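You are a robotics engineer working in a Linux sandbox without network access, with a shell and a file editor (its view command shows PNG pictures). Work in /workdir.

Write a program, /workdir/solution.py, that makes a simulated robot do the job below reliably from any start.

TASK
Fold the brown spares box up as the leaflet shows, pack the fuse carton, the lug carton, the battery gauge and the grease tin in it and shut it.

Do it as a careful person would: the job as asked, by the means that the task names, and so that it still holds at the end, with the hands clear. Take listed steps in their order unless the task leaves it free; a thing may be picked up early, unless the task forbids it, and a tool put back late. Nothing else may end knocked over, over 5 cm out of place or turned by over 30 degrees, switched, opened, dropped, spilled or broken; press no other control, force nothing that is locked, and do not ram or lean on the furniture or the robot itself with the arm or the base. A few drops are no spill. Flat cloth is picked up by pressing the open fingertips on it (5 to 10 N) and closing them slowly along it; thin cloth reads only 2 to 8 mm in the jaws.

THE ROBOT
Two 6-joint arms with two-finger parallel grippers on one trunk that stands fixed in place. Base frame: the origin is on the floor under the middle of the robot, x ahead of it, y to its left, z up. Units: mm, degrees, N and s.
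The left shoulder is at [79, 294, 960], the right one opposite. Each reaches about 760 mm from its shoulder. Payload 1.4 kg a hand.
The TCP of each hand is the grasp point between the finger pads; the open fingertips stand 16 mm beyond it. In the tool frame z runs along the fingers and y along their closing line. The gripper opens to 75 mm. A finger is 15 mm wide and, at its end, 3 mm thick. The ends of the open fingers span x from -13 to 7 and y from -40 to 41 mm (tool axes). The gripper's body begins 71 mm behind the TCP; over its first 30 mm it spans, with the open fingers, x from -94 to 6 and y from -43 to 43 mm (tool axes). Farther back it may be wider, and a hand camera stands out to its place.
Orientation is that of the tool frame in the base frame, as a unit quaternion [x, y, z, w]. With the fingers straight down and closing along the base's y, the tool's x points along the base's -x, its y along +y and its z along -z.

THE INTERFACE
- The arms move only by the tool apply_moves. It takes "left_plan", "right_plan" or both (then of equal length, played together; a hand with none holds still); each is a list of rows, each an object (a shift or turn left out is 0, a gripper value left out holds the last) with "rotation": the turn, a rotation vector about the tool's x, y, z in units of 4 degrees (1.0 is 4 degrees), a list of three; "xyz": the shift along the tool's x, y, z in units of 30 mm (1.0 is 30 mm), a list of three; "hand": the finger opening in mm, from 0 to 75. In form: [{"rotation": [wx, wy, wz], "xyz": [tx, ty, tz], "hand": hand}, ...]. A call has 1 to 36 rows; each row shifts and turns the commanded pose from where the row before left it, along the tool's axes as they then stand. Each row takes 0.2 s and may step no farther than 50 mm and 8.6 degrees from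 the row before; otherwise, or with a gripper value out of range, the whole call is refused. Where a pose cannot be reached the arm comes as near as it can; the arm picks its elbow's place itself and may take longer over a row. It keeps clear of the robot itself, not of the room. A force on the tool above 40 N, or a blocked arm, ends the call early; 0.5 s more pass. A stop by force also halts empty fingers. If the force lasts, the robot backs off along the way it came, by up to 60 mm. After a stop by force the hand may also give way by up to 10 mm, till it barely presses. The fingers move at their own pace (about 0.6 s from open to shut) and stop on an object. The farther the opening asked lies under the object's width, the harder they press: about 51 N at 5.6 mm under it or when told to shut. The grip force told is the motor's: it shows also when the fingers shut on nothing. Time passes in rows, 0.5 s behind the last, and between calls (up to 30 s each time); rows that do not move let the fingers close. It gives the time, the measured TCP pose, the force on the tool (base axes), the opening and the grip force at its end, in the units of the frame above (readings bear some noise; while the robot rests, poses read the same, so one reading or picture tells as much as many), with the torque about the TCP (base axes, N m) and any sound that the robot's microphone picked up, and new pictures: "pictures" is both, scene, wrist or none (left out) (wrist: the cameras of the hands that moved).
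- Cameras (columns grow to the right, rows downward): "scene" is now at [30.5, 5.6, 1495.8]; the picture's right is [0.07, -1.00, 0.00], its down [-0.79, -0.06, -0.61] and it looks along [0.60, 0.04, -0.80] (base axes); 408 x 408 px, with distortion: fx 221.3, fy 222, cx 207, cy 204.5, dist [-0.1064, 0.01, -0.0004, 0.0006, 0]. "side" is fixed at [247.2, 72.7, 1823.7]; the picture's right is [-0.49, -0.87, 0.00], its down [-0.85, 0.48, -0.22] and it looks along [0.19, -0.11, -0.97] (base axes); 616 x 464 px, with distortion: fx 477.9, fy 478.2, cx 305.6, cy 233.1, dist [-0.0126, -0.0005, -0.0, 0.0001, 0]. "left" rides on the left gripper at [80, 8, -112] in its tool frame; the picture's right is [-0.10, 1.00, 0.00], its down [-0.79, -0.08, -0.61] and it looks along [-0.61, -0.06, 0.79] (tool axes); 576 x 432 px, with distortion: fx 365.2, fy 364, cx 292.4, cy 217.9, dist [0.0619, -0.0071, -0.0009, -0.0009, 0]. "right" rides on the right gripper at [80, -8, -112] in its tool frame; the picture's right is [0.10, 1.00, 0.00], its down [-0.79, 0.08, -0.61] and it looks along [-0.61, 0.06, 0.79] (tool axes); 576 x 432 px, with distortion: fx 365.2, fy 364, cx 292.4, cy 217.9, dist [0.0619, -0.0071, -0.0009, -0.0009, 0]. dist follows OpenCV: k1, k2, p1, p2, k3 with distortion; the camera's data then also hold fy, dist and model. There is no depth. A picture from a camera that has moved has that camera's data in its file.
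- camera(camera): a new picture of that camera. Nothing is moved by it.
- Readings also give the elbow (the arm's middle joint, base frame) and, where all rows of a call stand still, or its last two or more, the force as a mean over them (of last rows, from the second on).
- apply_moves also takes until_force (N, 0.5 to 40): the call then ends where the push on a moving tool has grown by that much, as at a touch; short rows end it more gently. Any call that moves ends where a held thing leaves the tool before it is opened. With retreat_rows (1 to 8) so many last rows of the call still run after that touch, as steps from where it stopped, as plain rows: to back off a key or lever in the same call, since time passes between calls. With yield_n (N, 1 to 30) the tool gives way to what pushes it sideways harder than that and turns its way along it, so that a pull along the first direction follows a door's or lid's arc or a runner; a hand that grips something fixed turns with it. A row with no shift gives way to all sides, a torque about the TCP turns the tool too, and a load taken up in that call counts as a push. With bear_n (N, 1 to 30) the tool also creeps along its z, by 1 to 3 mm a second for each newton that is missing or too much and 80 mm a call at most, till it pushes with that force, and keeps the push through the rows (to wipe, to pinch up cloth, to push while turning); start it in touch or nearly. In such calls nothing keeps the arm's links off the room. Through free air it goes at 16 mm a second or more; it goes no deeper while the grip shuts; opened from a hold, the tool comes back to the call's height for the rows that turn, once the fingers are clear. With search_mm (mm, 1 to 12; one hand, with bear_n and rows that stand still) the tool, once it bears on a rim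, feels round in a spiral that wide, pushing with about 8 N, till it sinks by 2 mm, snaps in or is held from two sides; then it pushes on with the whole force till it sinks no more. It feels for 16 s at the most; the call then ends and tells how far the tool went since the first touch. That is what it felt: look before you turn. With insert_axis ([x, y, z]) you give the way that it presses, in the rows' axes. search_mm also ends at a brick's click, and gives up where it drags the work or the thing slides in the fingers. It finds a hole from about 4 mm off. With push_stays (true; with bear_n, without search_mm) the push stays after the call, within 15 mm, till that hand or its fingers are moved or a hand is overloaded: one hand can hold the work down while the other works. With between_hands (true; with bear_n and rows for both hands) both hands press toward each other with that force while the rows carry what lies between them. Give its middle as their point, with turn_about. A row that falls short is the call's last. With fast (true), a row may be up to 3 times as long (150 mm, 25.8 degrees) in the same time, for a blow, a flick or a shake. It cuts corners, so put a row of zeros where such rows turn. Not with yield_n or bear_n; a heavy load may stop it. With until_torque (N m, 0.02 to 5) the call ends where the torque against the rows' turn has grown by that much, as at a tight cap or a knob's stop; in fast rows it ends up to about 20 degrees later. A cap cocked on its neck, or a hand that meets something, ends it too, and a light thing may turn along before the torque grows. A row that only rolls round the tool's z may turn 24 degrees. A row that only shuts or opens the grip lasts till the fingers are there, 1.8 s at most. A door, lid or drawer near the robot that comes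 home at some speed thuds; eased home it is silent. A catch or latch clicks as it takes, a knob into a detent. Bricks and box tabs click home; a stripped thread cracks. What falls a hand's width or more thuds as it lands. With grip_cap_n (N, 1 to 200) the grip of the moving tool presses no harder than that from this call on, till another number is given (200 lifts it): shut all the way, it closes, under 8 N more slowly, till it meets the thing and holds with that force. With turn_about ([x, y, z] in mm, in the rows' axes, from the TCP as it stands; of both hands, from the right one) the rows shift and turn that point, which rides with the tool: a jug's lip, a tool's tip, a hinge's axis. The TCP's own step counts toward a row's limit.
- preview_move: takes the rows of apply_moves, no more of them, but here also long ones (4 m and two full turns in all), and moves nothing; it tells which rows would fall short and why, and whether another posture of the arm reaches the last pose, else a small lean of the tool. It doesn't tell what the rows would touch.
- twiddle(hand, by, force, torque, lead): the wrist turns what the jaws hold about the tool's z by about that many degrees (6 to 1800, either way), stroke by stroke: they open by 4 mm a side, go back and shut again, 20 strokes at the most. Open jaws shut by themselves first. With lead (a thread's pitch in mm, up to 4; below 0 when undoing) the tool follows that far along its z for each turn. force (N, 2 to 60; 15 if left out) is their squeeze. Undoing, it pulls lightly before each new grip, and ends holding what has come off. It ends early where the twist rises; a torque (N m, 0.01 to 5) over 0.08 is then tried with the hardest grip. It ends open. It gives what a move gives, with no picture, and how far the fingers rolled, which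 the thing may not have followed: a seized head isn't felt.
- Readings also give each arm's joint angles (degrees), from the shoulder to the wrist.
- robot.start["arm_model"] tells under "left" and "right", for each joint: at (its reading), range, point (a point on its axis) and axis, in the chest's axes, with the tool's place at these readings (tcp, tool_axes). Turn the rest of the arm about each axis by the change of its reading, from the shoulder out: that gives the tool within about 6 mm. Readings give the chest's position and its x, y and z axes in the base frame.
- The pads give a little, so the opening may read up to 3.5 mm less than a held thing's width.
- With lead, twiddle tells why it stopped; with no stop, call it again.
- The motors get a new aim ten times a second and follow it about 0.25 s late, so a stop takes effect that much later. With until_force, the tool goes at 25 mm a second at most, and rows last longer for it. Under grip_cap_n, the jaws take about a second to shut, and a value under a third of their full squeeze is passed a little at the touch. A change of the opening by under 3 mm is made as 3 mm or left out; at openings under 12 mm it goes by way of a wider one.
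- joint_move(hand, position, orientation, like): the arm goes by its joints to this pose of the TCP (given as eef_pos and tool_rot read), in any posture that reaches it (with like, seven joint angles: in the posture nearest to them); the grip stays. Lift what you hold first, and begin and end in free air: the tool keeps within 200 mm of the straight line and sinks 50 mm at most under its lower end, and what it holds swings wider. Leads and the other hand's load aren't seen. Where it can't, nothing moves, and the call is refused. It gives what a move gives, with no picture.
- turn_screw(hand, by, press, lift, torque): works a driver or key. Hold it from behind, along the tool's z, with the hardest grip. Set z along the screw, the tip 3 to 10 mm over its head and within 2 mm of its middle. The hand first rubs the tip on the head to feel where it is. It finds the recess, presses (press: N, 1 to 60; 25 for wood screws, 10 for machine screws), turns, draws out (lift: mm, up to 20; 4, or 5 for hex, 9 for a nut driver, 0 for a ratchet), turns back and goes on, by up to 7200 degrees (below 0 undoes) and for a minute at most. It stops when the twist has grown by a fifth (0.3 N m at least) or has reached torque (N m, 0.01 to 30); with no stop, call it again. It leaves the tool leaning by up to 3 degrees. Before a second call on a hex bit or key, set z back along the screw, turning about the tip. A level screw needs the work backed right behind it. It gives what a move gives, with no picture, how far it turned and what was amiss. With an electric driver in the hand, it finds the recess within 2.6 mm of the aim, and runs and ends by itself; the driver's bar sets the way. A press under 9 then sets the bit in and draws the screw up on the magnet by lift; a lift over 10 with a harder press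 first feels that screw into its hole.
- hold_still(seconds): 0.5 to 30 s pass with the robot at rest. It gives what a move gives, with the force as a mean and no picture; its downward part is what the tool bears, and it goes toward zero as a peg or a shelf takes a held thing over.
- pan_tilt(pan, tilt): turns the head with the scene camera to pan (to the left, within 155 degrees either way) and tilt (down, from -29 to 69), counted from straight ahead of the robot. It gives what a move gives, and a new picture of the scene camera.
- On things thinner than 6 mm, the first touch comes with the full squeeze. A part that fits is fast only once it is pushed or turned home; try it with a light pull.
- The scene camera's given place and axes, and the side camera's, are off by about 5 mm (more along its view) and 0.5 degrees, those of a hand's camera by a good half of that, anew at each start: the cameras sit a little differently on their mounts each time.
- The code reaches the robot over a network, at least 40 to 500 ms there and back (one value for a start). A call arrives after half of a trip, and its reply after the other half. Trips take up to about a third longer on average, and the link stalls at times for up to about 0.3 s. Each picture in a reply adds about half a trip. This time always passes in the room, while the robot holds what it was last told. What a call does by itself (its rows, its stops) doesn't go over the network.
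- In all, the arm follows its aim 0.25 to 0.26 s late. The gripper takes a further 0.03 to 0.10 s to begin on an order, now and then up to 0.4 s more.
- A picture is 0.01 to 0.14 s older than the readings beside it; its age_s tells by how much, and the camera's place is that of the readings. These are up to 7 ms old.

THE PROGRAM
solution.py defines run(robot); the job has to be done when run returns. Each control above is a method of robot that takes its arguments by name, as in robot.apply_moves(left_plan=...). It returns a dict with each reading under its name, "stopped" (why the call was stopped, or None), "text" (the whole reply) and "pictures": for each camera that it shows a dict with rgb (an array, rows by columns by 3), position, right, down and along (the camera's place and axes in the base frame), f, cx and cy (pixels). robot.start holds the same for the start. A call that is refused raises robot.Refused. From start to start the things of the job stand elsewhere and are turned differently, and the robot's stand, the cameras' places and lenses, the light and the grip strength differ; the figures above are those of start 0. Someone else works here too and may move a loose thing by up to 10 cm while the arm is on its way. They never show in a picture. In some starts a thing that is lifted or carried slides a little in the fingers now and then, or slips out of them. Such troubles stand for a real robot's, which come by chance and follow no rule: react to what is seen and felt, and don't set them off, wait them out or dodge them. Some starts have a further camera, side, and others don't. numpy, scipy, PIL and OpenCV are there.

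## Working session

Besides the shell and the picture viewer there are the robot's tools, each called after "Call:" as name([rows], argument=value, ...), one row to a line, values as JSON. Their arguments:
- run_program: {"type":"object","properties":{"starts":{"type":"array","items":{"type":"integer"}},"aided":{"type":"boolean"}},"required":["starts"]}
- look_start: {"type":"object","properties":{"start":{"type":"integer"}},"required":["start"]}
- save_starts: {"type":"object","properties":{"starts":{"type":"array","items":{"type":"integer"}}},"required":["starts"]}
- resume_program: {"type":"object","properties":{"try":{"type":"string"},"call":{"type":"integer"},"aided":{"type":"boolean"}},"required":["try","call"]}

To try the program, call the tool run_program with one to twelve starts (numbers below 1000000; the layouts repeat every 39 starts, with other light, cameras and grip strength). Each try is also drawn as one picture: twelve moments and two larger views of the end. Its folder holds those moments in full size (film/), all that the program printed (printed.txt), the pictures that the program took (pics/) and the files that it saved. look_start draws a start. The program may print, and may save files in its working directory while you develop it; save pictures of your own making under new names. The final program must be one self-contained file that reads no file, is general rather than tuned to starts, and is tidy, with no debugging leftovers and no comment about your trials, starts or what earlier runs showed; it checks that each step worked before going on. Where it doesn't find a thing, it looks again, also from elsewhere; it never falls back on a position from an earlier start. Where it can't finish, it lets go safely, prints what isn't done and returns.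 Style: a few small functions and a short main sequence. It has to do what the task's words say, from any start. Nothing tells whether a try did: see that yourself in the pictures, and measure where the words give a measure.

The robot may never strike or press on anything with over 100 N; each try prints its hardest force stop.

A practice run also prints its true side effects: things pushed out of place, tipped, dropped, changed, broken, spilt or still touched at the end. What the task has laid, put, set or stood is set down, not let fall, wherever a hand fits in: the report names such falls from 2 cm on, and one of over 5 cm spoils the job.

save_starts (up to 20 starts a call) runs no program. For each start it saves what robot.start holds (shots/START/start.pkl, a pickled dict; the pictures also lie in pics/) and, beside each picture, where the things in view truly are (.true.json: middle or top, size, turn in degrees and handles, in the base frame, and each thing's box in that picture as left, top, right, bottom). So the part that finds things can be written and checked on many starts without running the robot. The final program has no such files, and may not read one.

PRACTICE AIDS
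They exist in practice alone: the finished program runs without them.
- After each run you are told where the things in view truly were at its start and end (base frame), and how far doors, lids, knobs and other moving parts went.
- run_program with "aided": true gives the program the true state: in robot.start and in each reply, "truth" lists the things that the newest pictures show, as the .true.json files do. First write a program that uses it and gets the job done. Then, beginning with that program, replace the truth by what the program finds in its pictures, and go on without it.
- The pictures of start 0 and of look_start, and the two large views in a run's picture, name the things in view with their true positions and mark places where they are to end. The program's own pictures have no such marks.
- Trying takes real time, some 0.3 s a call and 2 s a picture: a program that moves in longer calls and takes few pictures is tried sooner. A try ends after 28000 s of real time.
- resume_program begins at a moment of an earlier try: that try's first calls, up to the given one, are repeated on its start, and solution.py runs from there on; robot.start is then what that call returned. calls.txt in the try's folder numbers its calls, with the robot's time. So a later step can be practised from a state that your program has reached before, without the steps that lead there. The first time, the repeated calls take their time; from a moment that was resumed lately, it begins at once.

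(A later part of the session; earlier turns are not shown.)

```bash
cd /workdir && cat src/d_see.py src/e_find.py
```

```text
# ---------------------------------------------------------------- pictures

SEEN_TIP = vec(5.7, 2, 16)


def sample(image, uv):
    """The image at these pixel places; not a number outside it."""
    if not uv.size:
        return np.zeros(uv.shape[:-1])
    flat = uv.astype(np.float32).reshape(-1, uv.shape[-2], 2)
    parts = [cv2.remap(image, u[..., 0], u[..., 1], cv2.INTER_LINEAR, borderMode=cv2.BORDER_CONSTANT,
                       borderValue=(np.nan,) * 4) for u in np.array_split(flat, len(flat) // 30000 + 1)]
    return np.concatenate(parts).reshape(uv.shape[:-1] + image.shape[2:])


def shoot(robot, camera):
    return robot.camera(camera=camera)['pictures'][camera]


class View:
    """A picture with its lens and its camera's pose (R, t) in the base frame."""
    table_edge = -np.inf

    def __init__(self, picture, gains=1):
        self.f = vec(picture['f'], picture.get('fy', picture['f']))
        self.c = vec(picture['cx'], picture['cy'])
        self.dist = vec(*picture.get('dist', [0] * 5))
        u, _, v = np.linalg.svd(np.array([picture['right'], picture['down'], picture['along']], float).T)
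        self.R, self.t = u @ v, vec(*picture['position'])
        self.rgb = cv2.GaussianBlur((picture['rgb'] * gains).astype(np.float32), (0, 0), .7)
        self.brown = (self.rgb[..., 0] - self.rgb[..., 2]) / (self.rgb.sum(2) + 30)
        self.shade = np.log(self.rgb.sum(2) + 30)

    def lens(self, Y):
        z = np.maximum(Y[..., 2], 1)
        x, y = Y[..., 0] / z, Y[..., 1] / z
        r2 = np.minimum(x * x + y * y, 2.5)
        k1, k2, p1, p2, k3 = self.dist
        g = 1 + r2 * (k1 + r2 * (k2 + r2 * k3))
        return np.stack([x * g + 2 * p1 * x * y + p2 * (r2 + 2 * x * x),
                         y * g + p1 * (r2 + 2 * y * y) + 2 * p2 * x * y], -1) * self.f + self.c

    def pixels(self, X):
        return self.lens((X - self.t) @ self.R)

    def rays(self, uv):
        K = np.array([[self.f[0], 0, self.c[0]], [0, self.f[1], self.c[1]], [0, 0, 1]])
        n = cv2.undistortPointsIter(np.array(uv, float).reshape(-1, 1, 2), K, self.dist, None, None, (3, 30, 1e-9))
        return np.c_[n[:, 0], np.ones(len(n))] @ self.R.T

    def on_level(self, uv, z):
        rays = self.rays(uv)
        return self.t + rays * ((z - self.t[2]) / rays[:, 2:])

    def hide(self, balls):
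        """Blank out what these balls cover."""
        depth, mask = (balls[:, :3] - self.t) @ self.R[:, 2], np.zeros(self.brown.shape, np.uint8)
        for (u, v), r, z in zip(self.pixels(balls[:, :3]), balls[:, 3], depth):
            if z > 40:
                cv2.circle(mask, (int(u), int(v)), int((1.2 * r + 10) * self.f[0] / z), 1, -1)
        self.rgb[mask > 0] = self.brown[mask > 0] = np.nan


class HandView(View):
    """A new picture of an arm's own camera, with the fingers masked."""

    def __init__(self, arm):
        super().__init__(shoot(arm.robot, arm.side), arm.gains)
        R = self.R @ arm.camera[0].T
        self.q = joints(ROOTS[arm.side], self.t - R @ arm.camera[1], R)
        self.arm, self.torque, self.slack, self.width = arm, arm.torque, arm.slack, arm.width
        self.place()
        R, t = self.mounted()
        hand = np.zeros(self.brown.shape, np.uint8)
        finger = np.array([(8, -2, 18), (8, 5, 18), (-12, -2, 18), (-12, 5, 18), (8, -2, -70), (8, 30, -70),
                           (-90, -2, -70), (-90, 15, -70)]) + vec(0, self.width / 2, 0)
        for part in (finger, finger * vec(1, -1, 1), np.array(list(itertools.product((8, -94), (-70, 70), (-66, -90))))):
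            cv2.fillConvexPoly(hand, cv2.convexHull(self.lens((part - t) @ R).astype(np.int32)), 1)
        self.brown[cv2.dilate(hand, np.ones((9, 9), np.uint8)) > 0] = np.nan

    def mounted(self):
        return turned(self.arm.mount[3:]) @ self.arm.camera[0], self.arm.camera[1] + self.arm.mount[:3]

    def modelled(self):
        p, R = chain(self.arm.root, self.q + self.arm.joint_error(self.q, self.torque, self.slack))[:2]
        Q, t = self.mounted()
        return R @ Q, p + R @ t

    def place(self):
        self.R, self.t = self.modelled()

    def tip_pixels(self):
        R, t = self.mounted()
        tip = SEEN_TIP + vec(0, self.width / 2, 0)
        return self.lens((np.array([tip, tip * vec(1, -1, 1)]) - t) @ R)


def rough_match(view, box, span=30, turn=8, step=3):
    """Shift and turn a view over the table until the flat blank's outline fits; gives the score."""
    xs, ys = np.arange(-220, 220, 1.5), np.arange(-260, 390, 1.5)
    grid = box.t + np.stack([*np.meshgrid(xs, ys), np.full((len(ys), len(xs)), 2.)], -1) @ box.R.T
    top = sample(view.brown, view.pixels(grid))
    top[(grid - view.t) @ view.R[:, 2] < 20] = np.nan
    top = cv2.GaussianBlur(np.nan_to_num(np.clip(top / .06, -1, 1)).astype(np.float32), (0, 0), 1)
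    rim = box.contours(view.t)[0] & (EDGE_PANEL > 0)
    P, out, eye = EDGE_AT[rim][::2, :2], EDGE_OUT[rim][::2, :2], (view.t - box.t) @ box.R
    d = np.arange(-span, span + .1, step)
    shifts, tried = np.stack(np.meshgrid(d, d), -1).reshape(-1, 1, 2), []
    for a in np.arange(-turn, turn + .1, 1.5):
        Q = turned(a * EZ)[:2, :2]
        inner, outer = (sample(top, ((P + k * out - eye[:2]) @ Q.T + eye[:2] + shifts - (xs[0], ys[0])) / 1.5)
                        for k in (-3, 3))
        score = np.nansum(np.minimum(inner, -outer).clip(-.5, 1) - .5 * (-inner).clip(0, 1), 1)
        score -= .03 * np.hypot(*shifts[:, 0].T) + .1 * abs(a)
        tried.append((score.max(), a, *shifts[score.argmax(), 0]))
    score, a, dx, dy = max(tried)
    view.R, view.t = turned(-a * EZ) @ view.R, view.t - turned(-a * EZ) @ box.way(dx, dy)
    return score


class Edges:
    """Where the box's edges are found in a view, within a reach (pixels) of where they should be."""

    def __init__(self, view, box, reach, skip=()):
        P, out, normal = box.edges()
        clear, over = box.contours(view.t, view.table_edge)
        wanted = np.array([not set(skip) & set(lineage(name)) for name in PANELS])[EDGE_PANEL]
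        index = np.nonzero((clear | over) & wanted & ((P - view.t) @ view.R[:, 2] > 30))[0]
        P, out, normal, clear = P[index], out[index], normal[index], clear[index]
        face = -HALF * np.sign(dot(view.t - P, normal) * dot(view.t - P, out))[:, None]
        uv, along, outward = view.pixels(P + normal * face + np.stack([0 * out, cross(out, normal), out]))
        n = unit((along - uv)[:, ::-1] * (1, -1))
        n *= np.sign(dot(outward - uv, n))[:, None]
        s = np.arange(-reach - 3, reach + 3.1)
        brown, shade = (sample(image, uv[:, None] + s[:, None] * n[:, None]) for image in (view.brown, view.shade))
        inner, outer, s = (brown[:, :-6] + brown[:, 1:-5]) / 2, (brown[:, 6:] + brown[:, 5:-1]) / 2, s[3:-3]
        drop = np.where(clear[:, None], (outer < .02) * (brown[:, 2:-4] - brown[:, 4:-2]) / .04,
                        abs(shade[:, 2:-4] - shade[:, 4:-2]) / .12)
        drop = np.nan_to_num(drop * (inner > .04))
        k, i = (drop * (1 - .3 * (s / reach) ** 2)).argmax(1), np.arange(len(P))
        good = (drop[i, k] > 1) & (k > 0) & (k < len(s) - 1)
        k = k.clip(1, len(s) - 2)
        a, b, c = drop[i, k - 1], drop[i, k], drop[i, k + 1]
        off = s[k] + np.clip((a - c) / (2 * (a - 2 * b + c) - 1e-9), -1, 1)
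        self.view, self.index, self.face, self.n = view, index[good], face[good], n[good]
        self.seen, self.weight = (uv + off[:, None] * n)[good], np.where(clear, 1, .4)[good]
        inner, outer = inner[:, reach], outer[:, reach]
        shown = np.isfinite(inner + outer)
        self.found, self.wrong = (good & clear).sum(), (~good & ((inner < -.04) | clear & (abs(outer - .2) < .12))).sum()
        merit = np.where(good, 1 - .5 * (off / reach) ** 2, -.3 - .7 * (inner < 0) - .3 * clear * (outer > .04))
        self.score = (merit * np.where(clear, 1, .6) * norm(along - uv) * norm(P - view.t) / view.f[0])[shown].sum()

    def misfit(self, edges):
        P, _, normal = (part[self.index] for part in edges)
        return dot(self.view.pixels(P + normal * self.face) - self.seen, self.n)


def fit_box(views, box, loose, slack, creases={}, reaches=(6, 4, 3, 3), skip=()):
    """Fit the box's place (loose: mm, degrees), some creases and the views' poses (slack) to the card's edges."""
    spread = np.r_[loose[0], loose, list(creases.values()), np.tile(np.repeat(slack, 3), len(views))]
    poses, x = [(view.R, view.t) for view in views], np.zeros(len(spread))

    def state(x):
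        place, angles, moves = np.split(x * spread, (3, 3 + len(creases)))
        for view, (R, t), move in zip(views, poses, moves.reshape(-1, 6)):
            view.R, view.t = turned(move[3:]) @ R, t + move[:3]
        return Box(*(box.place + place), {**box.angles, **{n: box.angles[n] + d for n, d in zip(creases, angles)}})

    def misfit(x):
        edges = state(x).edges()
        return np.concatenate([match.misfit(edges) for match in matches])
    for reach in reaches:
        guess = state(x)
        matches = [Edges(view, guess, reach, skip) for view in views]
        r = misfit(x)
        J = np.array([(misfit(x + e / 100) - r) * 100 for e in np.eye(len(x))]).T
        for _ in range(3):
            w = .25 * np.concatenate([match.weight for match in matches]) / (1 + (4 * r / reach) ** 2)
            H = J.T @ (J * w[:, None]) + np.eye(len(x))
            x = x - np.linalg.solve(H, J.T @ (w * r) + x)
            r = misfit(x)
    found = state(x)
    found.support, found.wrong = np.sum([(match.found, match.wrong) for match in matches], axis=0)
    found.doubt = np.linalg.inv(H) * np.outer(spread, spread)
    return found


def agrees(fit):
    return fit.wrong < 12 + .4 * fit.support


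def fingertips(views):
    """Where the two open fingers end in a hand's pictures, or None."""
    image, found = np.percentile([v.rgb.max(2) for v in views], 70, axis=0).astype(np.float32), []
    for u, v in views[0].tip_pixels().astype(int) - 30:
        patch = cv2.resize(image[v:v + 60, u:u + 60], None, fx=4, fy=4, interpolation=cv2.INTER_CUBIC)
        dark = patch < (np.percentile(patch, 2) + np.median(patch[:40])) / 2
        _, labels = cv2.connectedComponents(dark.astype(np.uint8))
        low = labels[-1][labels[-1] > 0]
        ys, xs = np.nonzero(labels == np.bincount(low).argmax()) if len(low) else ([0], [0])
        end = xs[ys < min(ys) + 12] if min(ys) > 4 else [0]
        if not 8 < np.ptp(end) < 44:
            return None
        found.append((u + (end.mean() + .5) / 4 - .5, v + ys.min() / 4 - .5))
    return np.array(found)
# ---------------------------------------------------------------- finding things in the head camera's picture

CELL = 4
GRID = np.stack(np.meshgrid(np.arange(0, 1100, CELL), np.arange(-800, 800, CELL), [TABLE], indexing='ij'), -1)[:, :, 0]


def white_balance(picture):
    """The gains that give the table its usual blue in a camera's picture."""
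    view = View(picture)
    seen = sample(view.rgb, view.pixels(GRID[90:160, 70:330])).reshape(-1, 3) + 1
    tint = seen[:, 0] / seen[:, 2]
    return vec(72, 90, 111) / np.median(seen[tint <= np.nanpercentile(tint, 50)], axis=0)


class Table:
    """The table's near edge and the leaflet that stands on it."""

    def __init__(self, view):
        blue = np.nan_to_num(sample(view.brown, view.pixels(GRID[:, 75:-75])) / -.08).clip(0, 1).mean(1)
        self.edge = GRID[2 + np.argmax(blue[4:150] - blue[:146]), 0, 0] + 10
        pale, along, found = np.log(view.rgb.min(2) + 5), np.arange(-400, 600, 10), []
        xs = self.edge + np.arange(270, 560, CELL)
        for angle in np.arange(-21, 21.1, 1.5):
            R = turned(angle * EZ)
            line = xs[:, None, None] * EX + along[:, None] * R[:, 1] + TABLE * EZ
            (p0, b0), (p1, b1), (_, b2) = ([sample(image, view.pixels(line + d * R[:, 0])) for image in (pale, view.brown)]
                                           for d in (-8, 10, 25))
            foot = np.nan_to_num(least((p1 - p0) / .7, 1.5 - abs(b1) / .07, 1.5 - abs(b2) / .07), nan=.2).clip(0, 1)
            score = cv2.blur(foot, (41, 1))
            i, j = np.unravel_index(score.argmax(), score.shape)
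            found.append((score[i, j], angle, *line[i, j]))
        self.score, angle, *foot = max(found)
        self.foot, self.R = np.array(foot), turned(angle * EZ)

    def leaflet_gap(self, balls):
        behind, along, up = np.moveaxis((balls[..., :3] - self.foot) @ self.R, -1, 0)
        return (-least(behind - .35 * up, 225 - abs(along), 290 - up) - balls[..., 3]).min(-1)

    def before_leaflet(self, points):
        """Which points of the table's top no part of the leaflet covers in the picture."""
        behind, along, _ = np.moveaxis((points - self.foot) @ self.R, -1, 0)
        return (points[..., 0] > self.edge) & (points[..., 0] < self.edge + 660) & (
            (behind < 0) | (abs(along) > 225 + .45 * behind))


def free_cells(view, table):
    """The cells with nothing but bare table for a hand's width round them."""
    bare = (sample(view.brown, view.pixels(GRID)) < -.035) & table.before_leaflet(GRID)
    return cv2.blur(bare.astype(np.float32), (31, 31), borderType=cv2.BORDER_CONSTANT) > .985


def locate(view, table, guess, turns):
    """The box's rough place: where its outline, turned by one of these angles, best covers the brown."""
    brown = np.nan_to_num(sample(view.brown, view.pixels(GRID)) / .06 - .5).clip(-1, 1)
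    brown = np.where(table.before_leaflet(GRID), brown, np.minimum(brown, 0)).astype(np.float32)
    brown, half, found = np.pad(brown, 90), 90, []
    for turn in turns:
        box, shape = guess.moved(guess.x, guess.y, guess.yaw + turn), np.zeros((2 * half + 1,) * 2, np.uint8)
        for name in PANELS:
            ray = box.outline(name) - view.t
            seen = view.t + ray * (TABLE - view.t[2]) / ray[:, 2:] - box.t
            cv2.fillConvexPoly(shape, (seen[:, 1::-1] / CELL + half).round().astype(np.int32), 1)
        pattern = 2 * shape.astype(np.float32) - cv2.dilate(shape, np.ones((9, 9), np.uint8))
        score = cv2.matchTemplate(brown, pattern, cv2.TM_CCORR) / abs(pattern).sum()
        i, j = np.unravel_index(score.argmax(), score.shape)
        found.append((score[i, j], *GRID[i, j, :2], box.yaw))
    score, *place = max(found)
    return guess.moved(*place), score
```

```bash
cd /workdir && cat src/f_plan.py src/g_move.py src/h_cal.py
```

```text
# ---------------------------------------------------------------- planning: which arm, which way, and where the box has to lie

PRESS_TILTS, PRESS_TURNS = map(np.array, zip(*(
    (tilt, frame(turned(az * EZ) @ vec(sind(tilt), 0, -cosd(tilt)), turned(roll * EZ) @ EX))
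    for tilt in (0, 15, 30, 45) for az in range(0, 360, 45 if tilt else 360) for roll in range(0, 360, 45))))
ENOUGH, AMPLE = 5, 18


class Task:
    """One thing to do to the box. Its ways are (cost, way); path gives a way's key steps; result, the angles after it."""
    touches, after, hold, held, result, tried = (), (), 0, None, {}, ()

    def ready(self, box):
        return all(task.done(box) for task in self.after)

    def costs(self):
        """What each arm and way costs; one that was tried before costs more."""
        return np.array([[cost + 4 * self.tried.count((i, k)) for k, (cost, _) in enumerate(self.ways)] for i in (0, 1)])

    def swept(self, box):
        """The box as it comes nearest to the hand that holds it down."""
        return box

    def limits(self):
        """The most room that each arm and way can have, wherever the box lies."""
        return 30

    def footing(self, way):
        """Points of the box frame that have to lie on the table."""
        return [(0, 0)]


def arm_room(world, arm, steps, hand=HAND_OUTLINE, items=None):
    """How far an arm keeps from its joints' limits, its trunk, the other arm and the things on the table at each step."""
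    balls, items = arm.balls(steps, hand), world.item_balls() if items is None else items
    low = np.where(balls[..., 3] > 14, balls[..., 2] - balls[..., 3] - (balls[..., 3] > 25) * 15, np.inf).min(-1)
    aims, spring = arm.aims(steps), arm.load(steps) / STIFFNESS
    give = norm(chain(arm.root, arm.angles(steps) + spring)[0] - steps.p)
    return least(2 * joint_margin(aims) + 2, 2 * joint_margin(aims - spring) + 4, (118 - give) / 2.5, trunk_gap(balls) - 18,
                 3 * (low - TABLE) + 3, world.table.leaflet_gap(balls) - 10, 2 * gap(balls, items) + 10,
                 gap(balls, world.other(arm).parked) - 30, 30)


def placed(places, points, free=False):
    """Box frame points, or free vectors, for each of many places (x, y, yaw) of the box."""
    moved = np.einsum('pij,...j->p...i', turned(places[:, 2:] * EZ), points)
    return moved if free else moved + (places * (1, 1, 0)).reshape((-1,) + (1,) * (points.ndim - 1) + (3,))


def unplaced(places, balls):
    """Each place's set of balls in the frame of the box that lies there."""
    return with_radii((balls[..., :3] - (places * (1, 1, 0))[:, None]) @ turned(places[:, 2:] * EZ), balls[..., 3])


def way_rooms(world, task, places):
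    """The room that each place, arm and way leaves for a task."""
    box, ready = world.box.moved(0, 0, 0), task.ready(world.box)
    steps = stack([stack(task.path(box, way)) for _, way in task.ways])
    fixed = 3 * box.gap(hand_balls(*steps.parts[:3]), task.touches).min(-1) + 12 if ready else 30
    footing = placed(places, np.array([[(x, y, 0) for x, y in task.footing(way)] for _, way in task.ways]))
    fixed = np.minimum(fixed, footing[..., 0].min(-1) - world.table.edge)
    steps = Step(placed(places, steps.p), placed(places, steps.R.swapaxes(-1, -2), True).swapaxes(-1, -2),
                 np.broadcast_to(steps.opening, (len(places),) + steps.opening.shape),
                 placed(places, steps.force, True), placed(places, steps.moment, True))
    rooms = np.full((len(places), 2, len(task.ways)), -99.)
    for i, arm in enumerate(world.arms):
        near = np.nonzero((fixed > 0) & (joint_margin(arm.angles(steps)).min(-1) > -3))
        if len(near[0]):
            wrist = arm.balls(steps[near], HAND_OUTLINE)[:, :, len(HAND_OUTLINE):].reshape(len(near[0]), -1, 4)
            rooms[:, i][near] = least(fixed[near], arm_room(world, arm, steps[near]).min(-1),
                                      2 * box.gap(unplaced(places[near[0]], wrist), box.flat()))
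    return np.minimum(rooms, task.limits())


def presses(world, arm, box, tips, force, items=None):
    """Steps with which a shut hand can press on these points, their room and their cost."""
    spot, turn = np.indices((len(tips), len(PRESS_TURNS))).reshape(2, -1)
    R, force = PRESS_TURNS[turn], np.tile(-force * EZ, (len(spot), 1))
    steps = Step(tips[spot] - R @ TIP, R, 0. * spot, force, cross(R @ TIP, force) / 1000)
    near = (joint_margin(arm.angles(steps)) > 0) & (tips[spot, 0] > world.table.edge + 12)
    steps, cost = steps[near], (.15 * PRESS_TILTS[turn] + .5 * spot)[near]
    return steps, least(arm_room(world, arm, steps, items=items), arm_room(world, arm, steps.but(60 * EZ), items=items),
                        2 * box.gap(arm.balls(steps)[:, ::2], box.flat())), cost


def apart(arm, steps, other, other_steps):
    """The room between two arms, as they stand and as they are aimed."""
    return np.minimum(gap(arm.balls(steps), other.balls(other_steps)) - 12,
                      gap(arm.aimed_balls(steps), other.aimed_balls(other_steps)) - 20)


def best_hold(world, box, task, arm, way):
    """The best step for the other hand to hold the box down with, and its room."""
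    holder, path = world.other(arm), stack(task.path(box, way)[:task.held])
    swept = task.swept(box)
    steps, room, cost = presses(world, holder, swept, box.spots(task.holds(way)), task.hold)
    room = np.minimum(room, gap(holder.balls(steps, HAND_OUTLINE), arm.balls(path, HAND_OUTLINE)) - 25)
    best = np.argsort(cost - room)[:25]
    if not len(best):
        return None, -99
    room = least(room[best], apart(holder, steps[best], arm, path), 2 * swept.gap(holder.balls(steps[best]), box.flat()))
    if task.held:
        room = least(room, *(apart(holder, steps[best].back(d), arm, path[-1:]) for d in (0, 55)))
    k = np.argmax(room - cost[best] * (room > ENOUGH))
    return steps[best[k]], room[k]


def best_plan(world, box, task, need):
    """The numbers of the arm and the way, and the other hand's hold, to do a task where this box lies; or None."""
    rooms = way_rooms(world, task, vec(*box.place)[None])[0]
    order = np.argsort((task.costs() - rooms).ravel())
    for i, k in [ik for ik in zip(*np.unravel_index(order, rooms.shape)) if rooms[ik] >= need][:4]:
        hold, room = best_hold(world, box, task, world.arms[i], task.ways[k][1]) if task.hold else (None, need)
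        if room >= need:
            return i, k, hold


def lying_room(world, places):
    """For places of the box: the room to the leaflet, to the table's edge and the trunk, and to each loose item."""
    box = world.box.moved(0, 0, 0)
    corners = placed(places, box.corners())
    weight = placed(places, np.average([box.outline(n).mean(0) for n in PANELS], 0, [AREAS[n] for n in PANELS]))
    firm = least(weight[:, 0] - 45, places[:, 0] - 55) - world.table.edge
    clear = np.minimum(norm(corners[..., :2]).min(-1) - 130, trunk_gap(with_radii(corners, 20)))
    return (world.table.leaflet_gap(with_radii(corners, 25)), np.minimum(firm, clear),
            box.gap(unplaced(places, world.item_balls())[:, :, None]))


def slide_paths(world, start, places, count):
    """The box's way to each place, drawn back from the leaflet where need be."""
    paths = start + (places - start)[:, None] * np.linspace(0, 1, count)[:, None]
    back = np.minimum(lying_room(world, paths.reshape(-1, 3))[0], 0).reshape(-1, count)
    paths[:, 1:, 0] += 1.05 * back[:, 1:]
    return paths


def slide_rooms(world, start, places):
    """For slides to these places: whether the box stays on the table, and which items are in its way."""
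    _, firm, items = lying_room(world, slide_paths(world, start, places, 7)[:, 1:].reshape(-1, 3))
    items = items.reshape(len(places), 6, len(world.items)) - vec(0, 0, 0, 0, 0, 40)[:, None]
    return firm.reshape(-1, 6).min(1) > -10, (items < 0).any(1)


def slide_length(start, places):
    return norm((places - start) * (1, 1, 4))


def open_places(world):
    """Places where the box can lie, and be slid on from."""
    box, edge = world.box, world.table.edge
    places = np.array(list(itertools.product(np.arange(max(edge + 62, 260), min(edge + 340, 620), 20),
                                             np.arange(-225, 251, 50) + world.rng.uniform(0, 50),
                                             box.yaw + (np.arange(-180, 181, 15) if box.handles() else ZERO[:1]))))
    places = places[np.minimum(*lying_room(world, places)[:2]) > 5]
    if box.handles():
        grips = [way_rooms(world, Handle(name), places) for name in box.handles()]
        places = places[np.max(grips, axis=(0, 2, 3)) > ENOUGH + 6]
    return places


def good_places(world, tasks, places):
    """Those of the places where a task that is due can be done, the ones that suit most tasks first."""
    box, start = world.box, vec(*world.box.place)
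    rooms = np.array([way_rooms(world, task, places).max((1, 2), initial=-99) for task in tasks])
    ready = np.array([task.ready(box) for task in tasks])
    score = np.where(ready, 1, .4) @ np.interp(rooms, (ENOUGH, AMPLE, 30), (0, 1, 1.1))
    score -= 1.5 * slide_rooms(world, start, places)[1].sum(1) + slide_length(start, places) / 500
    for need, count in ((AMPLE, 25), (ENOUGH + 4, 120)):
        fresh = (rooms[ready] >= need).any(0)
        for _ in range(min(count, fresh.sum())):
            k = np.argmax(score + 99 * fresh)
            if fresh[k] and any(best_plan(world, box.moved(*places[k]), task, need * .7)
                                for task, room in zip(tasks, rooms[:, k]) if room >= need and task.ready(box)):
                yield places[k]
                fresh &= slide_length(places[k], places) > 110
            fresh[k] = False
# ---------------------------------------------------------------- moving the arms and the box

def route(world, arm, goal, wide):
    """Steps through free air to a goal, keeping wider of the box by so much."""
    other, start, end = world.other(arm), arm.angles(arm.step), arm.angles(goal)
    others = np.vstack([other.balls(other.step), other.aimed_balls(other.step)])
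    count = int(abs((end - start) * vec(1, 1, 1, .5, .5, .4)).max() / 4) + 3
    s, rng, best = np.linspace(0, 1, count)[:, None], np.random.default_rng(0), (-99, None)
    for tries, spread in ((1, 0), (30, .6), (40, 1.2), (60, 2.2)):
        bends = spread * rng.normal(size=(2, tries, 1, 6)) * vec(8, 8, 8, 12, 12, 25)
        q = start + s * (end - start) + sind(180 * s) * (bends[0] + spread * vec(0, -8, -4, 10, 0, 0))
        q += sind(360 * s) * bends[1] / 2
        openings = np.tile(arm.step.opening + s[:, 0] * (goal.opening - arm.step.opening), (tries, 1))
        steps = Step(*chain(arm.root, q)[:2], openings, 0 * q[..., :3], 0 * q[..., :3])
        balls = arm.balls(steps)
        room = least(arm_room(world, arm, steps, HAND), gap(balls, others) - 20, world.box.gap(balls) - 5 - wide,
                     (balls[..., 2] - balls[..., 3]).min(-1) - TABLE - 20 - wide)
        spare = room.min(1) - min(12, room[0, 0] - 2, room[0, -1] - 2)
        if spare.max() > best[0]:
            best = spare.max(), steps[spare.argmax()]
        if best[0] >= 0:
            break
    if best[0] < -10:
        raise Trouble('there is no free way for the %s arm' % arm.side)
    return [best[1][i] for i in range(1, count)]


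def travel(world, arm, goal, wide=0):
    arm.go(*route(world, arm, goal, wide), pace=32 - .5 * wide)


def approach(world, arm, goal, wide=0):
    """Travel to a place over the box; gives the box as the hand sees it from there."""
    travel(world, arm, goal, wide)
    return world.look(arm)


def park(world, *arms):
    """Bring arms out of the way, and the robot's aim for them back in step with ours."""
    for arm in arms:
        if norm(arm.step.p - arm.home.p) > 10:
            travel(world, arm, arm.home)
        if abs(arm.q - arm.wish).max() > 2:
            arm.read(arm.robot.joint_move(hand=arm.side, position=arm.sent[0].tolist(),
                                          orientation=Rotation.from_matrix(arm.sent[1]).as_quat().tolist()))


def press_down(world, arm, step):
    """Bring a shut hand down on the card."""
    approach(world, arm, step.but(60 * EZ))
    arm.go(step.but(6 * EZ), pace=15)
    arm.go(step.but(), step, pace=4)


def lift_off(arm):
    arm.go(arm.step.but(), arm.step.but(60 * EZ), pace=10)
# ---------------------------------------------------------------- calibration on the flat blank

def viewpoints(world, arm, count, tries=5000):
    """Varied poses from which the hand's camera sees much of the blank's outline."""
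    rng, box, P = np.random.default_rng(0), world.box, world.box.edges()[0][world.box.contours(ROOTS['left'])[0]][::2]
    R = turned(turned(rng.uniform(0, 360, (tries, 1)) * EZ)[..., 0] * rng.uniform(0, 42, (tries, 1))) @ DOWN
    R = R @ turned(rng.uniform(0, 360, (tries, 1)) * EZ)
    p = box.t + rng.uniform((-170, -210, 80), (170, 330, 160), (tries, 3)) @ box.R.T
    steps = Step(p, R, np.full(tries, 75.), 0 * p, 0 * p)
    steps = steps[arm_room(world, arm, steps) > 22]
    Y = (P - (steps.p + steps.R @ arm.camera[1])[:, None]) @ steps.R @ arm.camera[0]
    seen = (abs(Y[..., 0]) < .72 * Y[..., 2]) & (abs(Y[..., 1] + .3 * Y[..., 2]) < .25 * Y[..., 2]) & (Y[..., 2] < 380)
    balls, other = arm.balls(steps, HAND_OUTLINE), world.other(arm)
    free = ((balls[..., 2] - balls[..., 3]).min(-1) > TABLE + 55) & (gap(balls, other.balls(other.step)) > 70)
    found = [k for k in np.nonzero(free & (seen.sum(1) > 35))[0] if np.linalg.eigvalsh(np.cov(P[seen[k], :2].T))[0] > 400]
    if len(found) < count:
        raise Trouble('the blank is out of reach')
    steps, merit = steps[found], seen[found].sum(1) / 5
    q = arm.angles(steps) * vec(2, 2, 2, 1, 1, .6)
    far, chosen = norm(q[:, None] - q), [merit.argmax()]
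    while len(chosen) < count:
        chosen.append(np.argmax(far[chosen].min(0) + merit))
    order = [chosen.pop(0)]
    while chosen:
        order.append(chosen.pop(np.argmin(far[order[-1], chosen])))
    return [steps[k] for k in order]


def sighting(view, box, rough):
    """A view's true pose, found from the flat blank, with its weight matrix; None if too little fits."""
    view.place()
    if rough:
        rough_match(view, box)
    fit = fit_box([view], box, (0, 0), (15, 5), reaches=(14, 10, 6, 4, 3, 3))
    spread = fit.doubt[3:, 3:] + np.diag(np.repeat((.6, .15), 3) ** 2)
    return (view, view.R, view.t, np.linalg.cholesky(np.linalg.inv(spread)).T) if fit.support > 55 else None


def adjust(arm, sightings, tips=None):
    """Fit an arm's joint offsets, give, camera mount and root to the sightings; gives the median misfit."""
    spread = np.r_[.7, 1, 1, 3, 3, 3, 0, .03, .05, .1, .1, 0, 3, 3, 3, .4, .4, .4, 12, 8, 5]

    def misfit(x):
        arm.offset, flex, arm.mount, shift = np.split(x * spread, (6, 12, 18))
        arm.flex, arm.root, r = FLEX + flex, ROOTS[arm.side] + shift, [x]
        for view, R, t, W in sightings:
            Q, p = view.modelled()
            r.append(W @ np.r_[p - t, turn_of(Q @ R.T)])
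        if tips is not None:
            r.append((sightings[0][0].tip_pixels() - tips).ravel() / 1.2)
        return np.concatenate(r)
    x = least_squares(misfit, np.zeros(len(spread)), loss='soft_l1', f_scale=2, max_nfev=15).x
    return np.median(abs(misfit(x)[len(x):])) if sightings else np.inf


def calibrate(world, arm):
    """Learn where an arm truly is from its camera's views of the flat blank."""
    box, views, sightings, lags = world.box, [], [], []
    for step in viewpoints(world, arm, 12):
        try:
            travel(world, arm, step)
        except Trouble:
            continue
        views.append(HandView(arm))
        lags.append(arm.q - arm.wish + arm.droop)
        arm.droop = np.mean(lags, axis=0)
        sightings += filter(None, [sighting(views[-1], box, rough=True)])
        adjust(arm, sightings)
        arm.step = Step(*chain(arm.root, arm.aim + arm.joint_error(arm.aim, 0, 0))[:2], 75)
    park(world, arm)
    for rough in (True, False):
        sightings = list(filter(None, (sighting(view, box, rough) for view in views)))
        misfit = adjust(arm, sightings, fingertips(views) if sightings else None)
    return sightings, misfit
```

```bash
cd /workdir && cat src/i_fold.py src/j_roll.py
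```

```text
# ---------------------------------------------------------------- the folds

def crease_line(box, name, along):
    """A point of a panel's crease, the crease's axis, and the way out from it over the flat blank."""
    parent, hinge, axis, _ = PANELS[name]
    return box.at(*(hinge + along * axis), parent), box.way(*axis, parent), box.way(*cross(EZ, axis), parent)


def astride(out, outer, tilt, roll):
    """Fingers down and closing along out, with this finger outermost; tilted along the crease and rolled about it."""
    return turned(roll * cross(out, EZ)) @ turned(-tilt * out) @ frame(-EZ, outer * cross(EZ, out))


class Pinch(Task):
    """Start a flat panel's fold: one fingertip presses beside the crease, the other's pad rolls the edge up."""
    inset, squeeze, press, ease = 5, 18, 13, 0

    def __init__(self, name, width, goal, shift, after=()):
        self.name, self.width, self.goal, self.after, self.result = name, width, goal, after, {name: goal}
        self.ways = [(.1 * abs(along), (along, outer)) for along in (0, shift, -shift) for outer in (1, -1)]
        self.touches = [n for n in PANELS if name in lineage(n)] + lineage(name)

    def __str__(self):
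        return 'lifting the ' + title(self.name)

    def done(self, box):
        return box.angles[self.name] >= self.goal - self.ease * len(self.tried)

    def step(self, box, way, roll, opening, inset, lift=0, inner=0, outer=0, moment=0):
        along, finger = way
        point, axis, out = crease_line(box, self.name, along)
        tip = point - inset * out + (HALF + lift) * EZ
        step = with_tip(tip, astride(out, finger, 0, roll), opening, -finger)
        return step.pushing(-inner * EZ, tip, moment * axis).pushing(-outer * EZ, step.tip(finger))

    def hover(self, box, way):
        return self.step(box, way, -3, 75, 14, 60)

    def path(self, box, way):
        return [self.hover(box, way), self.step(box, way, -4, self.width + self.inset + 4, self.inset, 0, self.press, 3),
                self.step(box, way, 45, self.width, 0, 0, self.press, 0, .25)]

    def footing(self, way):
        point, _, out = crease_line(Box(0, 0, 0), self.name, way[0])
        return [(point + d * out)[:2] for d in (-20, self.width + 10)]

    def do(self, world, arm, way, _):
        box = approach(world, arm, self.hover(world.box, way))
        rest, (point, axis, out) = box.angles[self.name], crease_line(box, self.name, way[0])
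        opening, roll = self.width * cosd(rest) + self.inset + 3.5, np.clip(1.56 * self.goal + 30 - 1.25 * rest, 28, 45)
        at, level, d, press = partial(self.step, box, way), -np.degrees(np.arcsin(3 / opening)), self.inset, self.press

        def inset():
            return np.clip((point - arm.pose().tip(-way[1])) @ out, -5, 20)
        arm.go(at(level, opening, d, 30), at(level, opening, d, 8), pace=15)
        d += self.inset - inset()
        arm.go(at(level, opening, d, 5), at(level, opening, d), at(level, opening, d, 0, press / 2, press / 2 - 1), pace=4)
        level += turn_of(arm.pose().R @ arm.step.R.T) @ axis
        d, lift = inset(), (arm.pose().tip(-way[1]) - arm.step.tip(-way[1]))[2]
        arm.go(at(level, opening, d, lift, press - 1, 3), pace=4)
        arm.grip = self.squeeze
        arm.go(*[at(level, opening - 5 - self.inset + d, d, lift, press - 1, 3)] * 3, pace=3)
        d, width = inset(), arm.width
        arm.go(at(level + 2, width, d, lift, press, 0, .12), at(roll, width, d, lift, press, 0, .25), pace=30)
        d = inset()
        arm.go(at(roll / 2, arm.width, d, lift, 8), pace=25)
        arm.grip = 0
        arm.go(at(roll / 2, opening + 4, d, lift, 2), at(10, opening + 4, d, 20), pace=8)
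        arm.go(self.hover(box, way), pace=20)


class TopPinch(Pinch):
    """The fingertip keeps off the narrow wall top, or the inner wall's crease would give instead."""
    inset, squeeze, press, ease = 11, 13, 16, 1.2


class Twist(Task):
    """Take a panel by its faces and fold it far past square, since the card springs back."""

    def __init__(self, name, goal=0, after=()):
        self.name, self.goal, self.after, self.result = name, goal, after, {name: 87}
        self.touches = [n for n in PANELS if name in lineage(n)]

    def __str__(self):
        return 'folding the ' + title(self.name)

    def done(self, box):
        return box.angles[self.name] >= self.goal - 2.5 * len(self.tried)

    def step(self, box, way, angle, opening, back=0):
        tip, lean, finger = way
        box, z = box.bent({self.name: angle}), turned(lean * EZ) @ cross(PANELS[self.name][2], EZ)
        R = frame(box.way(*z, self.name), finger * box.way(*cross(EZ, z), self.name))
        return with_tip(box.at(*tip, HALF, self.name) - back * R[:, 2], R, opening)

    def check_grip(self, arm):
        arm.wait()
        if arm.width < .8:
            raise Trouble('the fingers missed the ' + title(self.name))


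class Handle(Twist):
    """A raised panel that hinges on one lying on the table; pushing down on the crease keeps that one there."""

    def __init__(self, name, goal=0, after=()):
        super().__init__(name, goal, after)
        _, hinge, axis, outline = PANELS[name]
        self.out = cross(EZ, axis)
        self.width = ((outline - hinge) @ self.out).max()
        depth = max(19, self.width - 27)
        self.ways = [(.1 * abs(lean) + .05 * abs(along), ((hinge + along * axis + depth * self.out)[:2], lean, finger))
                     for along in (0, 30, -30) for lean in (0, 15, -15, 30, -30, 45, -45) for finger in (1, -1)]

    def loaded(self, box, way, angle, moment=0, down=8):
        point, axis, _ = crease_line(box, self.name, 0)
        step = self.step(box, way, angle, 3)
        return step.pushing(-down * EZ, point + axis * ((step.tip() - point) @ axis), moment * axis)

    def path(self, box, way):
        return [self.step(box, way, 82, 55, 45), self.step(box, way, 82, 55), self.loaded(box, way, 87, 0, 3)]

    def footing(self, way):
        return [way[0] - 20 * self.out[:2]]

    def take(self, world, arm, way):
        box = approach(world, arm, self.step(world.box, way, 82, 55, 45))
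        rest, out = box.angles[self.name], crease_line(box, self.name, 0)[2]
        shift = out * max(0, self.width * cosd(rest) - 21) - EZ * np.interp(rest, (35, 60), (7, 0))
        arm.go(*(step.but(shift) for step in Handle.path(self, box, way)[:2]))
        arm.grip = 200
        arm.go(self.loaded(box, way, 87, 0, 3), pace=6)
        self.check_grip(arm)
        return box

    def leave(self, world, arm, way, box):
        arm.grip, world.box = 0, box
        arm.go(self.step(box, way, 89, 55))
        arm.go(self.step(box, way, 85, 55, 45))


class Wall(Handle):
    def __init__(self, name, goal, after, turns):
        super().__init__(name, goal, after)
        self.turns = turns
        self.result.update({ear: -28 for ear in PANELS if PANELS[ear][0] == name})

    def path(self, box, way):
        return super().path(box, way)[::2] + [self.loaded(box, way, *turn) for turn in (self.turns[0], self.turns[-1])]

    def footing(self, way):
        return [way[0] - d * self.out[:2] for d in (10, 140)]

    def do(self, world, arm, way, _):
        box = self.take(world, arm, way)
        arm.go(*(self.loaded(box, way, *turn) for turn in self.turns), pace=8)
        world.robot.hold_still(seconds=20)
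        arm.go(self.loaded(box, way, 120, 0, 5), self.loaded(box, way, 90, 0, 3))
        self.leave(world, arm, way, box)


def best_handle(world, path, need):
    """The handle, arm and way that take the box along a path, or None."""
    found = []
    for handle in map(Handle, world.box.handles()):
        rooms, costs = way_rooms(world, handle, path).min(0), handle.costs()
        found += [(rooms[i, k] - costs[i, k], handle, world.arms[i], handle.ways[k][1]) for i, k in np.argwhere(rooms >= need)]
    return max(found, key=lambda option: option[0])[1:] if found else None


def best_tow(world, tips, shift, items=None):
    """The arm and its step to pull a thing along with a fingertip on one of these points."""
    found = []
    for arm in world.arms:
        steps, room, cost = presses(world, arm, world.box, tips, 7, items)
        room = least(room, *(arm_room(world, arm, steps.but(shift + up * EZ), items=items) for up in (0, 60)))
        found += [(room[k] - cost[k], arm, steps[k]) for k in np.argsort(cost - room)[:1] if room[k] > ENOUGH]
    return max(found, key=lambda option: option[0])[1:] if found else None


def tow(world, arm, step, shift):
    press_down(world, arm, step)
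    arm.go(*(step.but(part * shift).pushing(step.force + 3.3 * unit(shift)) for part in (.1, 1)), pace=8)
    lift_off(arm)
    park(world, arm)


def slide(world, handle, arm, way, path):
    """Slide the box along a path by a raised side."""
    box = handle.take(world, arm, way)
    boxes = [box.moved(*p) for p in path + np.linspace(vec(*box.place) - path[0], 0, len(path))]
    drag = .8 + .3 * len(world.packed)
    arm.go(*(handle.loaded(b, way, 89, 0, 1).pushing(drag * unit(b.t - a.t)) for a, b in zip(boxes, boxes[1:])), pace=18)
    handle.leave(world, arm, way, boxes[-1])
    park(world, arm)


def sliding(world, start, place, need=ENOUGH):
    """A move that takes the box from one place to another, or None."""
    path = slide_paths(world, start, place[None], int(slide_length(start, place) / 35) + 3)[0]
    grip, shift = best_handle(world, path, need), (place - start) * (1, 1, 0)
    if grip:
        return partial(slide, world, *grip, path)
    if abs(place[2] - start[2]) < 1:
        grip = best_tow(world, world.box.moved(*start).spots([(0, 45), (30, 45), (-30, 45)]), shift)
        return grip and partial(tow, world, *grip, shift)


def first_leg(world, goal, places, legs):
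    """The goal, or a place on the way at which to change grip, and the move that takes the box there; or None."""
    start = vec(*world.box.place)
    (firm, blocked), gone, left = slide_rooms(world, start, places), slide_length(start, places), slide_length(goal, places)
    firm &= (gone > 15) & (left < slide_length(start, goal) - 80 if legs > 2 else slide_rooms(world, goal, places)[0])
    detour = (left + gone / (legs - 1) + 200 * blocked.sum(1)) * world.rng.uniform(1, 1.3, len(places)) * (left > 0)
    for k in [k for k in np.argsort(detour) if firm[k]][:25 * legs]:
        move = sliding(world, start, places[k])
        if move and (legs > 2 or not left[k] or sliding(world, places[k], goal, ENOUGH + 5)):
            return places[k], move


class Ear(Twist):
    """An ear of a standing side, taken from above while the other hand holds the box down."""
    hold = 12

    def __init__(self, name, goal, after):
        super().__init__(name, goal, after)
        self.s, self.f = name[1], PANELS[name][2][0]
        self.ways = [(.1 * abs(lean - 10) + 4 * (finger < 0),
                      (vec(138 - 16 * cosd(lean), 112 - 16 * sind(lean)) * (self.s, self.f),
                       self.s * self.f * (lean - 90), self.s * self.f * finger))
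                     for finger, leans in ((1, (-15, 0, 15, 30, 45)), (-1, (15, 25, 35, 45))) for lean in leans]

    def path(self, box, way):
        if not self.ready(box):
            box = box.bent({('side', self.s): 88, self.name: -30})
        rest = box.angles[self.name]
        return [self.step(box, way, *at) for at in ((rest, 30, 40), (rest, 30), (.7 * rest + 46, 3),
                                                    (.3 * rest + 107, 3), (153, 3), (85, 20, 40))]

    def holds(self, way):
        return [(x, y) for y in (-self.f * 45, 110, 170, -100, 240) for x in (-60 * self.s, 0, 60 * self.s)]

    def do(self, world, arm, way, hold):
        box = approach(world, arm, self.path(world.box, way)[0])
        rest, (point, axis, _) = box.angles[self.name], crease_line(box, self.name, 0)
        lever = (point - hold.tip()) * (1, 1, 0)

        def turning(angle, moment):
            force = 1000 * moment * axis[2] * cross(lever, EZ) / (lever @ lever)
            return self.step(box, way, angle, 3).pushing(force, point, moment * axis)
        arm.go(*self.path(box, way)[:2])
        arm.grip = 200
        arm.go(turning(rest, 0))
        self.check_grip(arm)
        arm.go(*(turning(angle, .08) for angle in np.linspace(rest, 153, 14)[1:]), turning(153, .25), pace=10)
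        world.robot.hold_still(seconds=10)
        arm.go(*(turning(angle, 0) for angle in (136, 119, 102, 85)))
        arm.grip = 0
        arm.go(self.step(box, way, 85, 20))
        arm.go(self.step(box, way, 85, 20, 40))
class Push(Task):
    """Push panels up and over with one fingertip, while the other hand holds the base down.

    A row is the fingertip's place (inward from the base's crease, up), the hand's outward lean, its opening,
    and its force (inward, up)."""
    ways = [(.15 * abs(tilt) + .1 * abs(x), (x, outer, tilt))
            for x in (0, 25, -25) for outer in (1, -1) for tilt in (0, 15, -15)]

    def step(self, box, way, inward, up, lean, opening=0, push=0, rise=0):
        x, outer, tilt = way
        out, tip = box.way(0, self.end), box.at(x, self.end * (76.5 - inward), up)
        return with_tip(tip, astride(out, outer, tilt, -lean), opening, -outer).pushing(rise * EZ - push * out, tip)


def slope(angle):
    """A direction (inward, up), counted from straight out over the flat blank."""
    return vec(-cosd(angle), sind(angle))


def crease_moment(rest, angle):
    """In N mm, for one of the long creases."""
    return 240 * np.clip((angle - rest) / (.56 * rest + 17), 0, 1)


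class Roll(Push):
    """The front wall goes up, and its top and the inner wall over the ears, till the tabs click home."""
    hold, end, result = 15, -1, {'front': 89, 'top': 80, 'inner': 99}
    touches = 'base', 'front', 'top', 'inner', ('front ear', 1), ('front ear', -1)
    # the angles of front wall, top and inner wall; the fingertip's depth past the edge, the lean and the opening
    STATES = [(9, 42, 0, 17, 25, 0), (21, 55, 0, 17, 25, 0), (38, 64, 0, 17, 20, 20), (57, 70, 0, 16, 15, 40),
              (73, 75, 0, 15, 12, 46), (85, 81, 0, 14, 10, 48), (88, 90, 12, 13, 8, 48), (88, 90, 31, 12, 4, 44),
              (88, 90, 48, 11, -2, 44)]

    def __init__(self, after):
        self.after = after

    def __str__(self):
        return 'rolling the front wall over'

    def done(self, box):
        return box.angles['front'] > 80 and box.angles['top'] + box.angles['inner'] > 165

    def row(self, rests, front, top, inner, depth, lean, opening):
        knee = 48.2 * slope(front)
        edge = knee + 6.7 * slope(front + top) + 46.6 * slope(front + top + inner)
        face = max(front + top + inner, 99 - lean)
        tip = edge - depth * slope(face) - 3 * slope(face + 90)
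        levers = np.array([(-y, x) for x, y in (tip if face > 99 - lean else edge) - np.array([(0, 0), knee])])
        force = np.linalg.solve(-levers, (crease_moment(rests[0], front), crease_moment(rests[1], top)))
        return tip[0], max(4, tip[1] + HALF), lean, opening, *force

    def rows(self, box):
        rests = [box.angles[name] for name in ('front', 'top', 'inner')] if self.ready(box) else (0, 24, 0)
        loaded = rests[0] + 8, min(90, 1.36 * rests[1] + 11), 1.45 * rests[2] + 11
        inward, up = self.row(rests, *np.maximum(rests, (0, 10, 0)), 17, 25, 0)[:2]
        return [(inward - 20, up + 45, 25), (inward - 20, up + 6, 25), (inward - 18, up, 25), (inward, up, 25, 0, .7)] + [
            self.row(rests, *np.maximum(state[:3], loaded), *state[3:]) for state in self.STATES if state[0] > rests[0]]

    def path(self, box, way):
        rows = self.rows(box)
        return [self.step(box, way, *row) for row in rows[:1] + rows[:1:-2][::-1] + [(10, 17, -22, 18, 3, -12), (12, 75, 0, 35)]]

    def footing(self, way):
        return [(way[0], y) for y in (-200, 0, 70)]

    def holds(self, way):
        return [(way[0] + x, y) for y in (45, 62, 25) for x in (0, 25, -25)]

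    def do(self, world, arm, way, hold):
        box = approach(world, arm, self.path(world.box, way)[0])

        def go(*rows, pace=6):
            arm.go(*(self.step(box, way, *row) for row in rows), pace=pace)
            return 'click' in arm.reply['text']
        go(self.rows(box)[1], pace=15)
        go(*self.rows(box)[2:])
        for _ in range(3):
            arm.grip = 50
            go(*[(10, 17, -10, 15, 4, -4)] * 5, pace=4)
            clicked = go((10, 17, -10, 15, 3, -12), (10, 17, -22, 18, 3, -12), pace=4)
            for arm.grip in (25, 14):
                clicked |= go(*[(10, 17, -22, 18, 3, -12)] * 3)
            if clicked:
                break
            go((10, 17, -10, 15, 4, -2))
        arm.grip = 0
        go((12, 17, -20, 35))
        go((12, 75, 0, 35), pace=12)


class Lift(Handle):
    """Raise the lid off the table by its flap."""
    hold = 10

    def __init__(self, after):
        super().__init__('flap', 0, after)
        self.touches, self.result = ['flap'], {'back': 19, 'lid': 0, 'flap': 46}

    def __str__(self):
        return 'raising the lid'

    def done(self, box):
        return box.angles['back'] + box.angles['lid'] > 14

    def raised(self, box, way, angle, force=1.5, flap=60, moment=0):
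        box = box.bent({'back': .85 * angle, 'lid': .15 * angle})
        return self.step(box, way, flap, 3).pushing(force * box.way(0, 0, 1, 'lid'), moment=moment * box.way(1, 0))

    def path(self, box, way):
        return super().path(box, way)[::2] + [self.raised(box, way, angle) for angle in (35, 66)]

    def holds(self, way):
        return [(x, y) for y in (30, 0, 55) for x in (0, 45, -45)]

    def do(self, world, arm, way, hold):
        box = self.take(world, arm, way)
        arm.go(*(self.raised(box, way, angle) for angle in np.linspace(6, 66, 11)), pace=10)
        if box.angles['flap'] > 56:
            arm.go(self.raised(box, way, 64, 2.3, 22, -.22), pace=6)
        arm.go(*(self.raised(box, way, angle, 0, 52) for angle in (54, 42, 30)))
        arm.grip = 0
        arm.go(arm.step.but(opening=55))
        arm.go(arm.step.back(45))


def by_ridge(back, lid, angle, along):
    """A fingertip's place (inward, up) against a face that leaves the ridge of lid and flap at this angle."""
    return vec(0, HALF) + 48.1 * slope(back) + 143 * slope(back + lid) + along * slope(angle) - 3 * slope(angle + 90)


class Raise(Push):
    """Push the lid on till the back wall stands."""
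    hold, end, expected, farthest, result = 10, 1, (20, 0), 27, {'back': 40, 'lid': 8}
    touches = 'back', 'lid', 'flap'
    STATES = (32, 8, 45), (50, 12, 40), (70, 14, 32), (86, 16, 25), (90, 26, 25)

    def __init__(self, after):
        self.after = after

    def __str__(self):
        return 'raising the back wall'

    def done(self, box):
        return box.angles['back'] > 32

    def row(self, back, lid, lean, force=0):
        """The fingertip 20 mm under the ridge, pushing square to the lid."""
        tip = by_ridge(back, lid, max(back + lid, 105 - lean), -20)
        return *tip, lean, 0, *force * slope(max(back + lid, 50) + 90)

    def rows(self, box):
        back, lid = (box.angles['back'], box.angles['lid']) if self.ready(box) else self.expected
        inward, up, lean = self.row(back, lid, 45)[:3]
        return [(inward - 55, up + 30, lean), (inward - 30, up, lean), (inward, up, lean, 0, .7, 0)] + [
            self.row(*state, 1.6) for state in self.STATES if sum(state[:2]) > back + lid + 8]

    def path(self, box, way):
        return [self.step(box, way, *row) for row in self.rows(box)]

    def swept(self, box):
        return box.bent({'back': 90, 'lid': self.farthest})

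    def holds(self, way):
        return [(x, y) for y in (-10, 2, -22) for x in (0, 40, -40)]

    def push(self, world, arm, way):
        box = approach(world, arm, self.path(world.box, way)[0])
        arm.go(*Raise.path(self, box, way), pace=8)
        return box

    def do(self, world, arm, way, hold):
        box = self.push(world, arm, way)
        arm.go(*(self.step(box, way, *self.row(*state)) for state in self.STATES[3:0:-1]))
        arm.go(arm.step.but(box.way(0, 45, 15)))


class Shut(Raise):
    """Bring the lid down with one finger on it and one on its flap, which that finger tucks in."""
    touches = 'back', 'lid', 'flap', 'top', 'inner', 'front', ('wing', 1), ('wing', -1)
    expected, farthest, held, result = (40, 7), 35, -4, {'back': 88, 'lid': 93, 'flap': 86}
    DOWN = [(90, 27, 60, 25, 14, 1.2, 1), (90, 33, 66, 25, 14, .3, 3.5), (90, 45, 68, 25, 18, 0, 2.7),
            (88, 62, 72, 27, 34, -.7, 3), (86, 72, 78, 29, 48, -1.5, 3.3), (86, 78, 85, 29, 62, -2, 4)]

    def __str__(self):
        return 'shutting the lid'

    def done(self, box):
        return box.angles['back'] + box.angles['lid'] > 172

    def astride(self, back, lid, flap, ahead, behind, push, down):
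        front, rear = by_ridge(back, lid, back + lid + flap, ahead), by_ridge(back, lid, back + lid, -behind)
        return *front, np.degrees(np.arctan2(*(front - rear)[::-1])), norm(front - rear) - 3, push, -down

    def path(self, box, way):
        return super().path(box, way) + [self.step(box, way, *self.astride(*state)) for state in self.DOWN]

    def holds(self, way):
        return [(x, y, 19) for y in (-20, -34) for x in (-32, 32, -48, 48)]

    def do(self, world, arm, way, hold):
        box, holder, rear = self.push(world, arm, way), world.other(arm), way[1]
        steps = self.path(box, way)[-len(self.DOWN):]
        arm.go(*steps[:2], pace=6)
        holder.go(holder.step.but(), pace=4)
        holder.go(holder.step.back(55))
        world.box = self.swept(box)
        park(world, holder)
        arm.go(*steps[2:], pace=6)
        tip = arm.pose().tip(rear)

        def press(R, opening, force):
            arm.go(with_tip(tip, R, opening, rear).pushing(force, tip), pace=4)
            return arm.pose().tip(rear)
        for opening in np.arange(arm.step.opening, 40, -3.2):
            reached = press(arm.step.R, opening, box.way(0, 2, -10))
            print(' z%.0f' % (reached[2] - TABLE), end='')
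            if reached[2] < TABLE + 63:
                break
        tip, rolled = reached, self.step(box, way, 0, 0, 15).R
        press(rolled, opening, -9 * EZ)
        press(rolled, 0, -9 * EZ)
        lift_off(arm)
```

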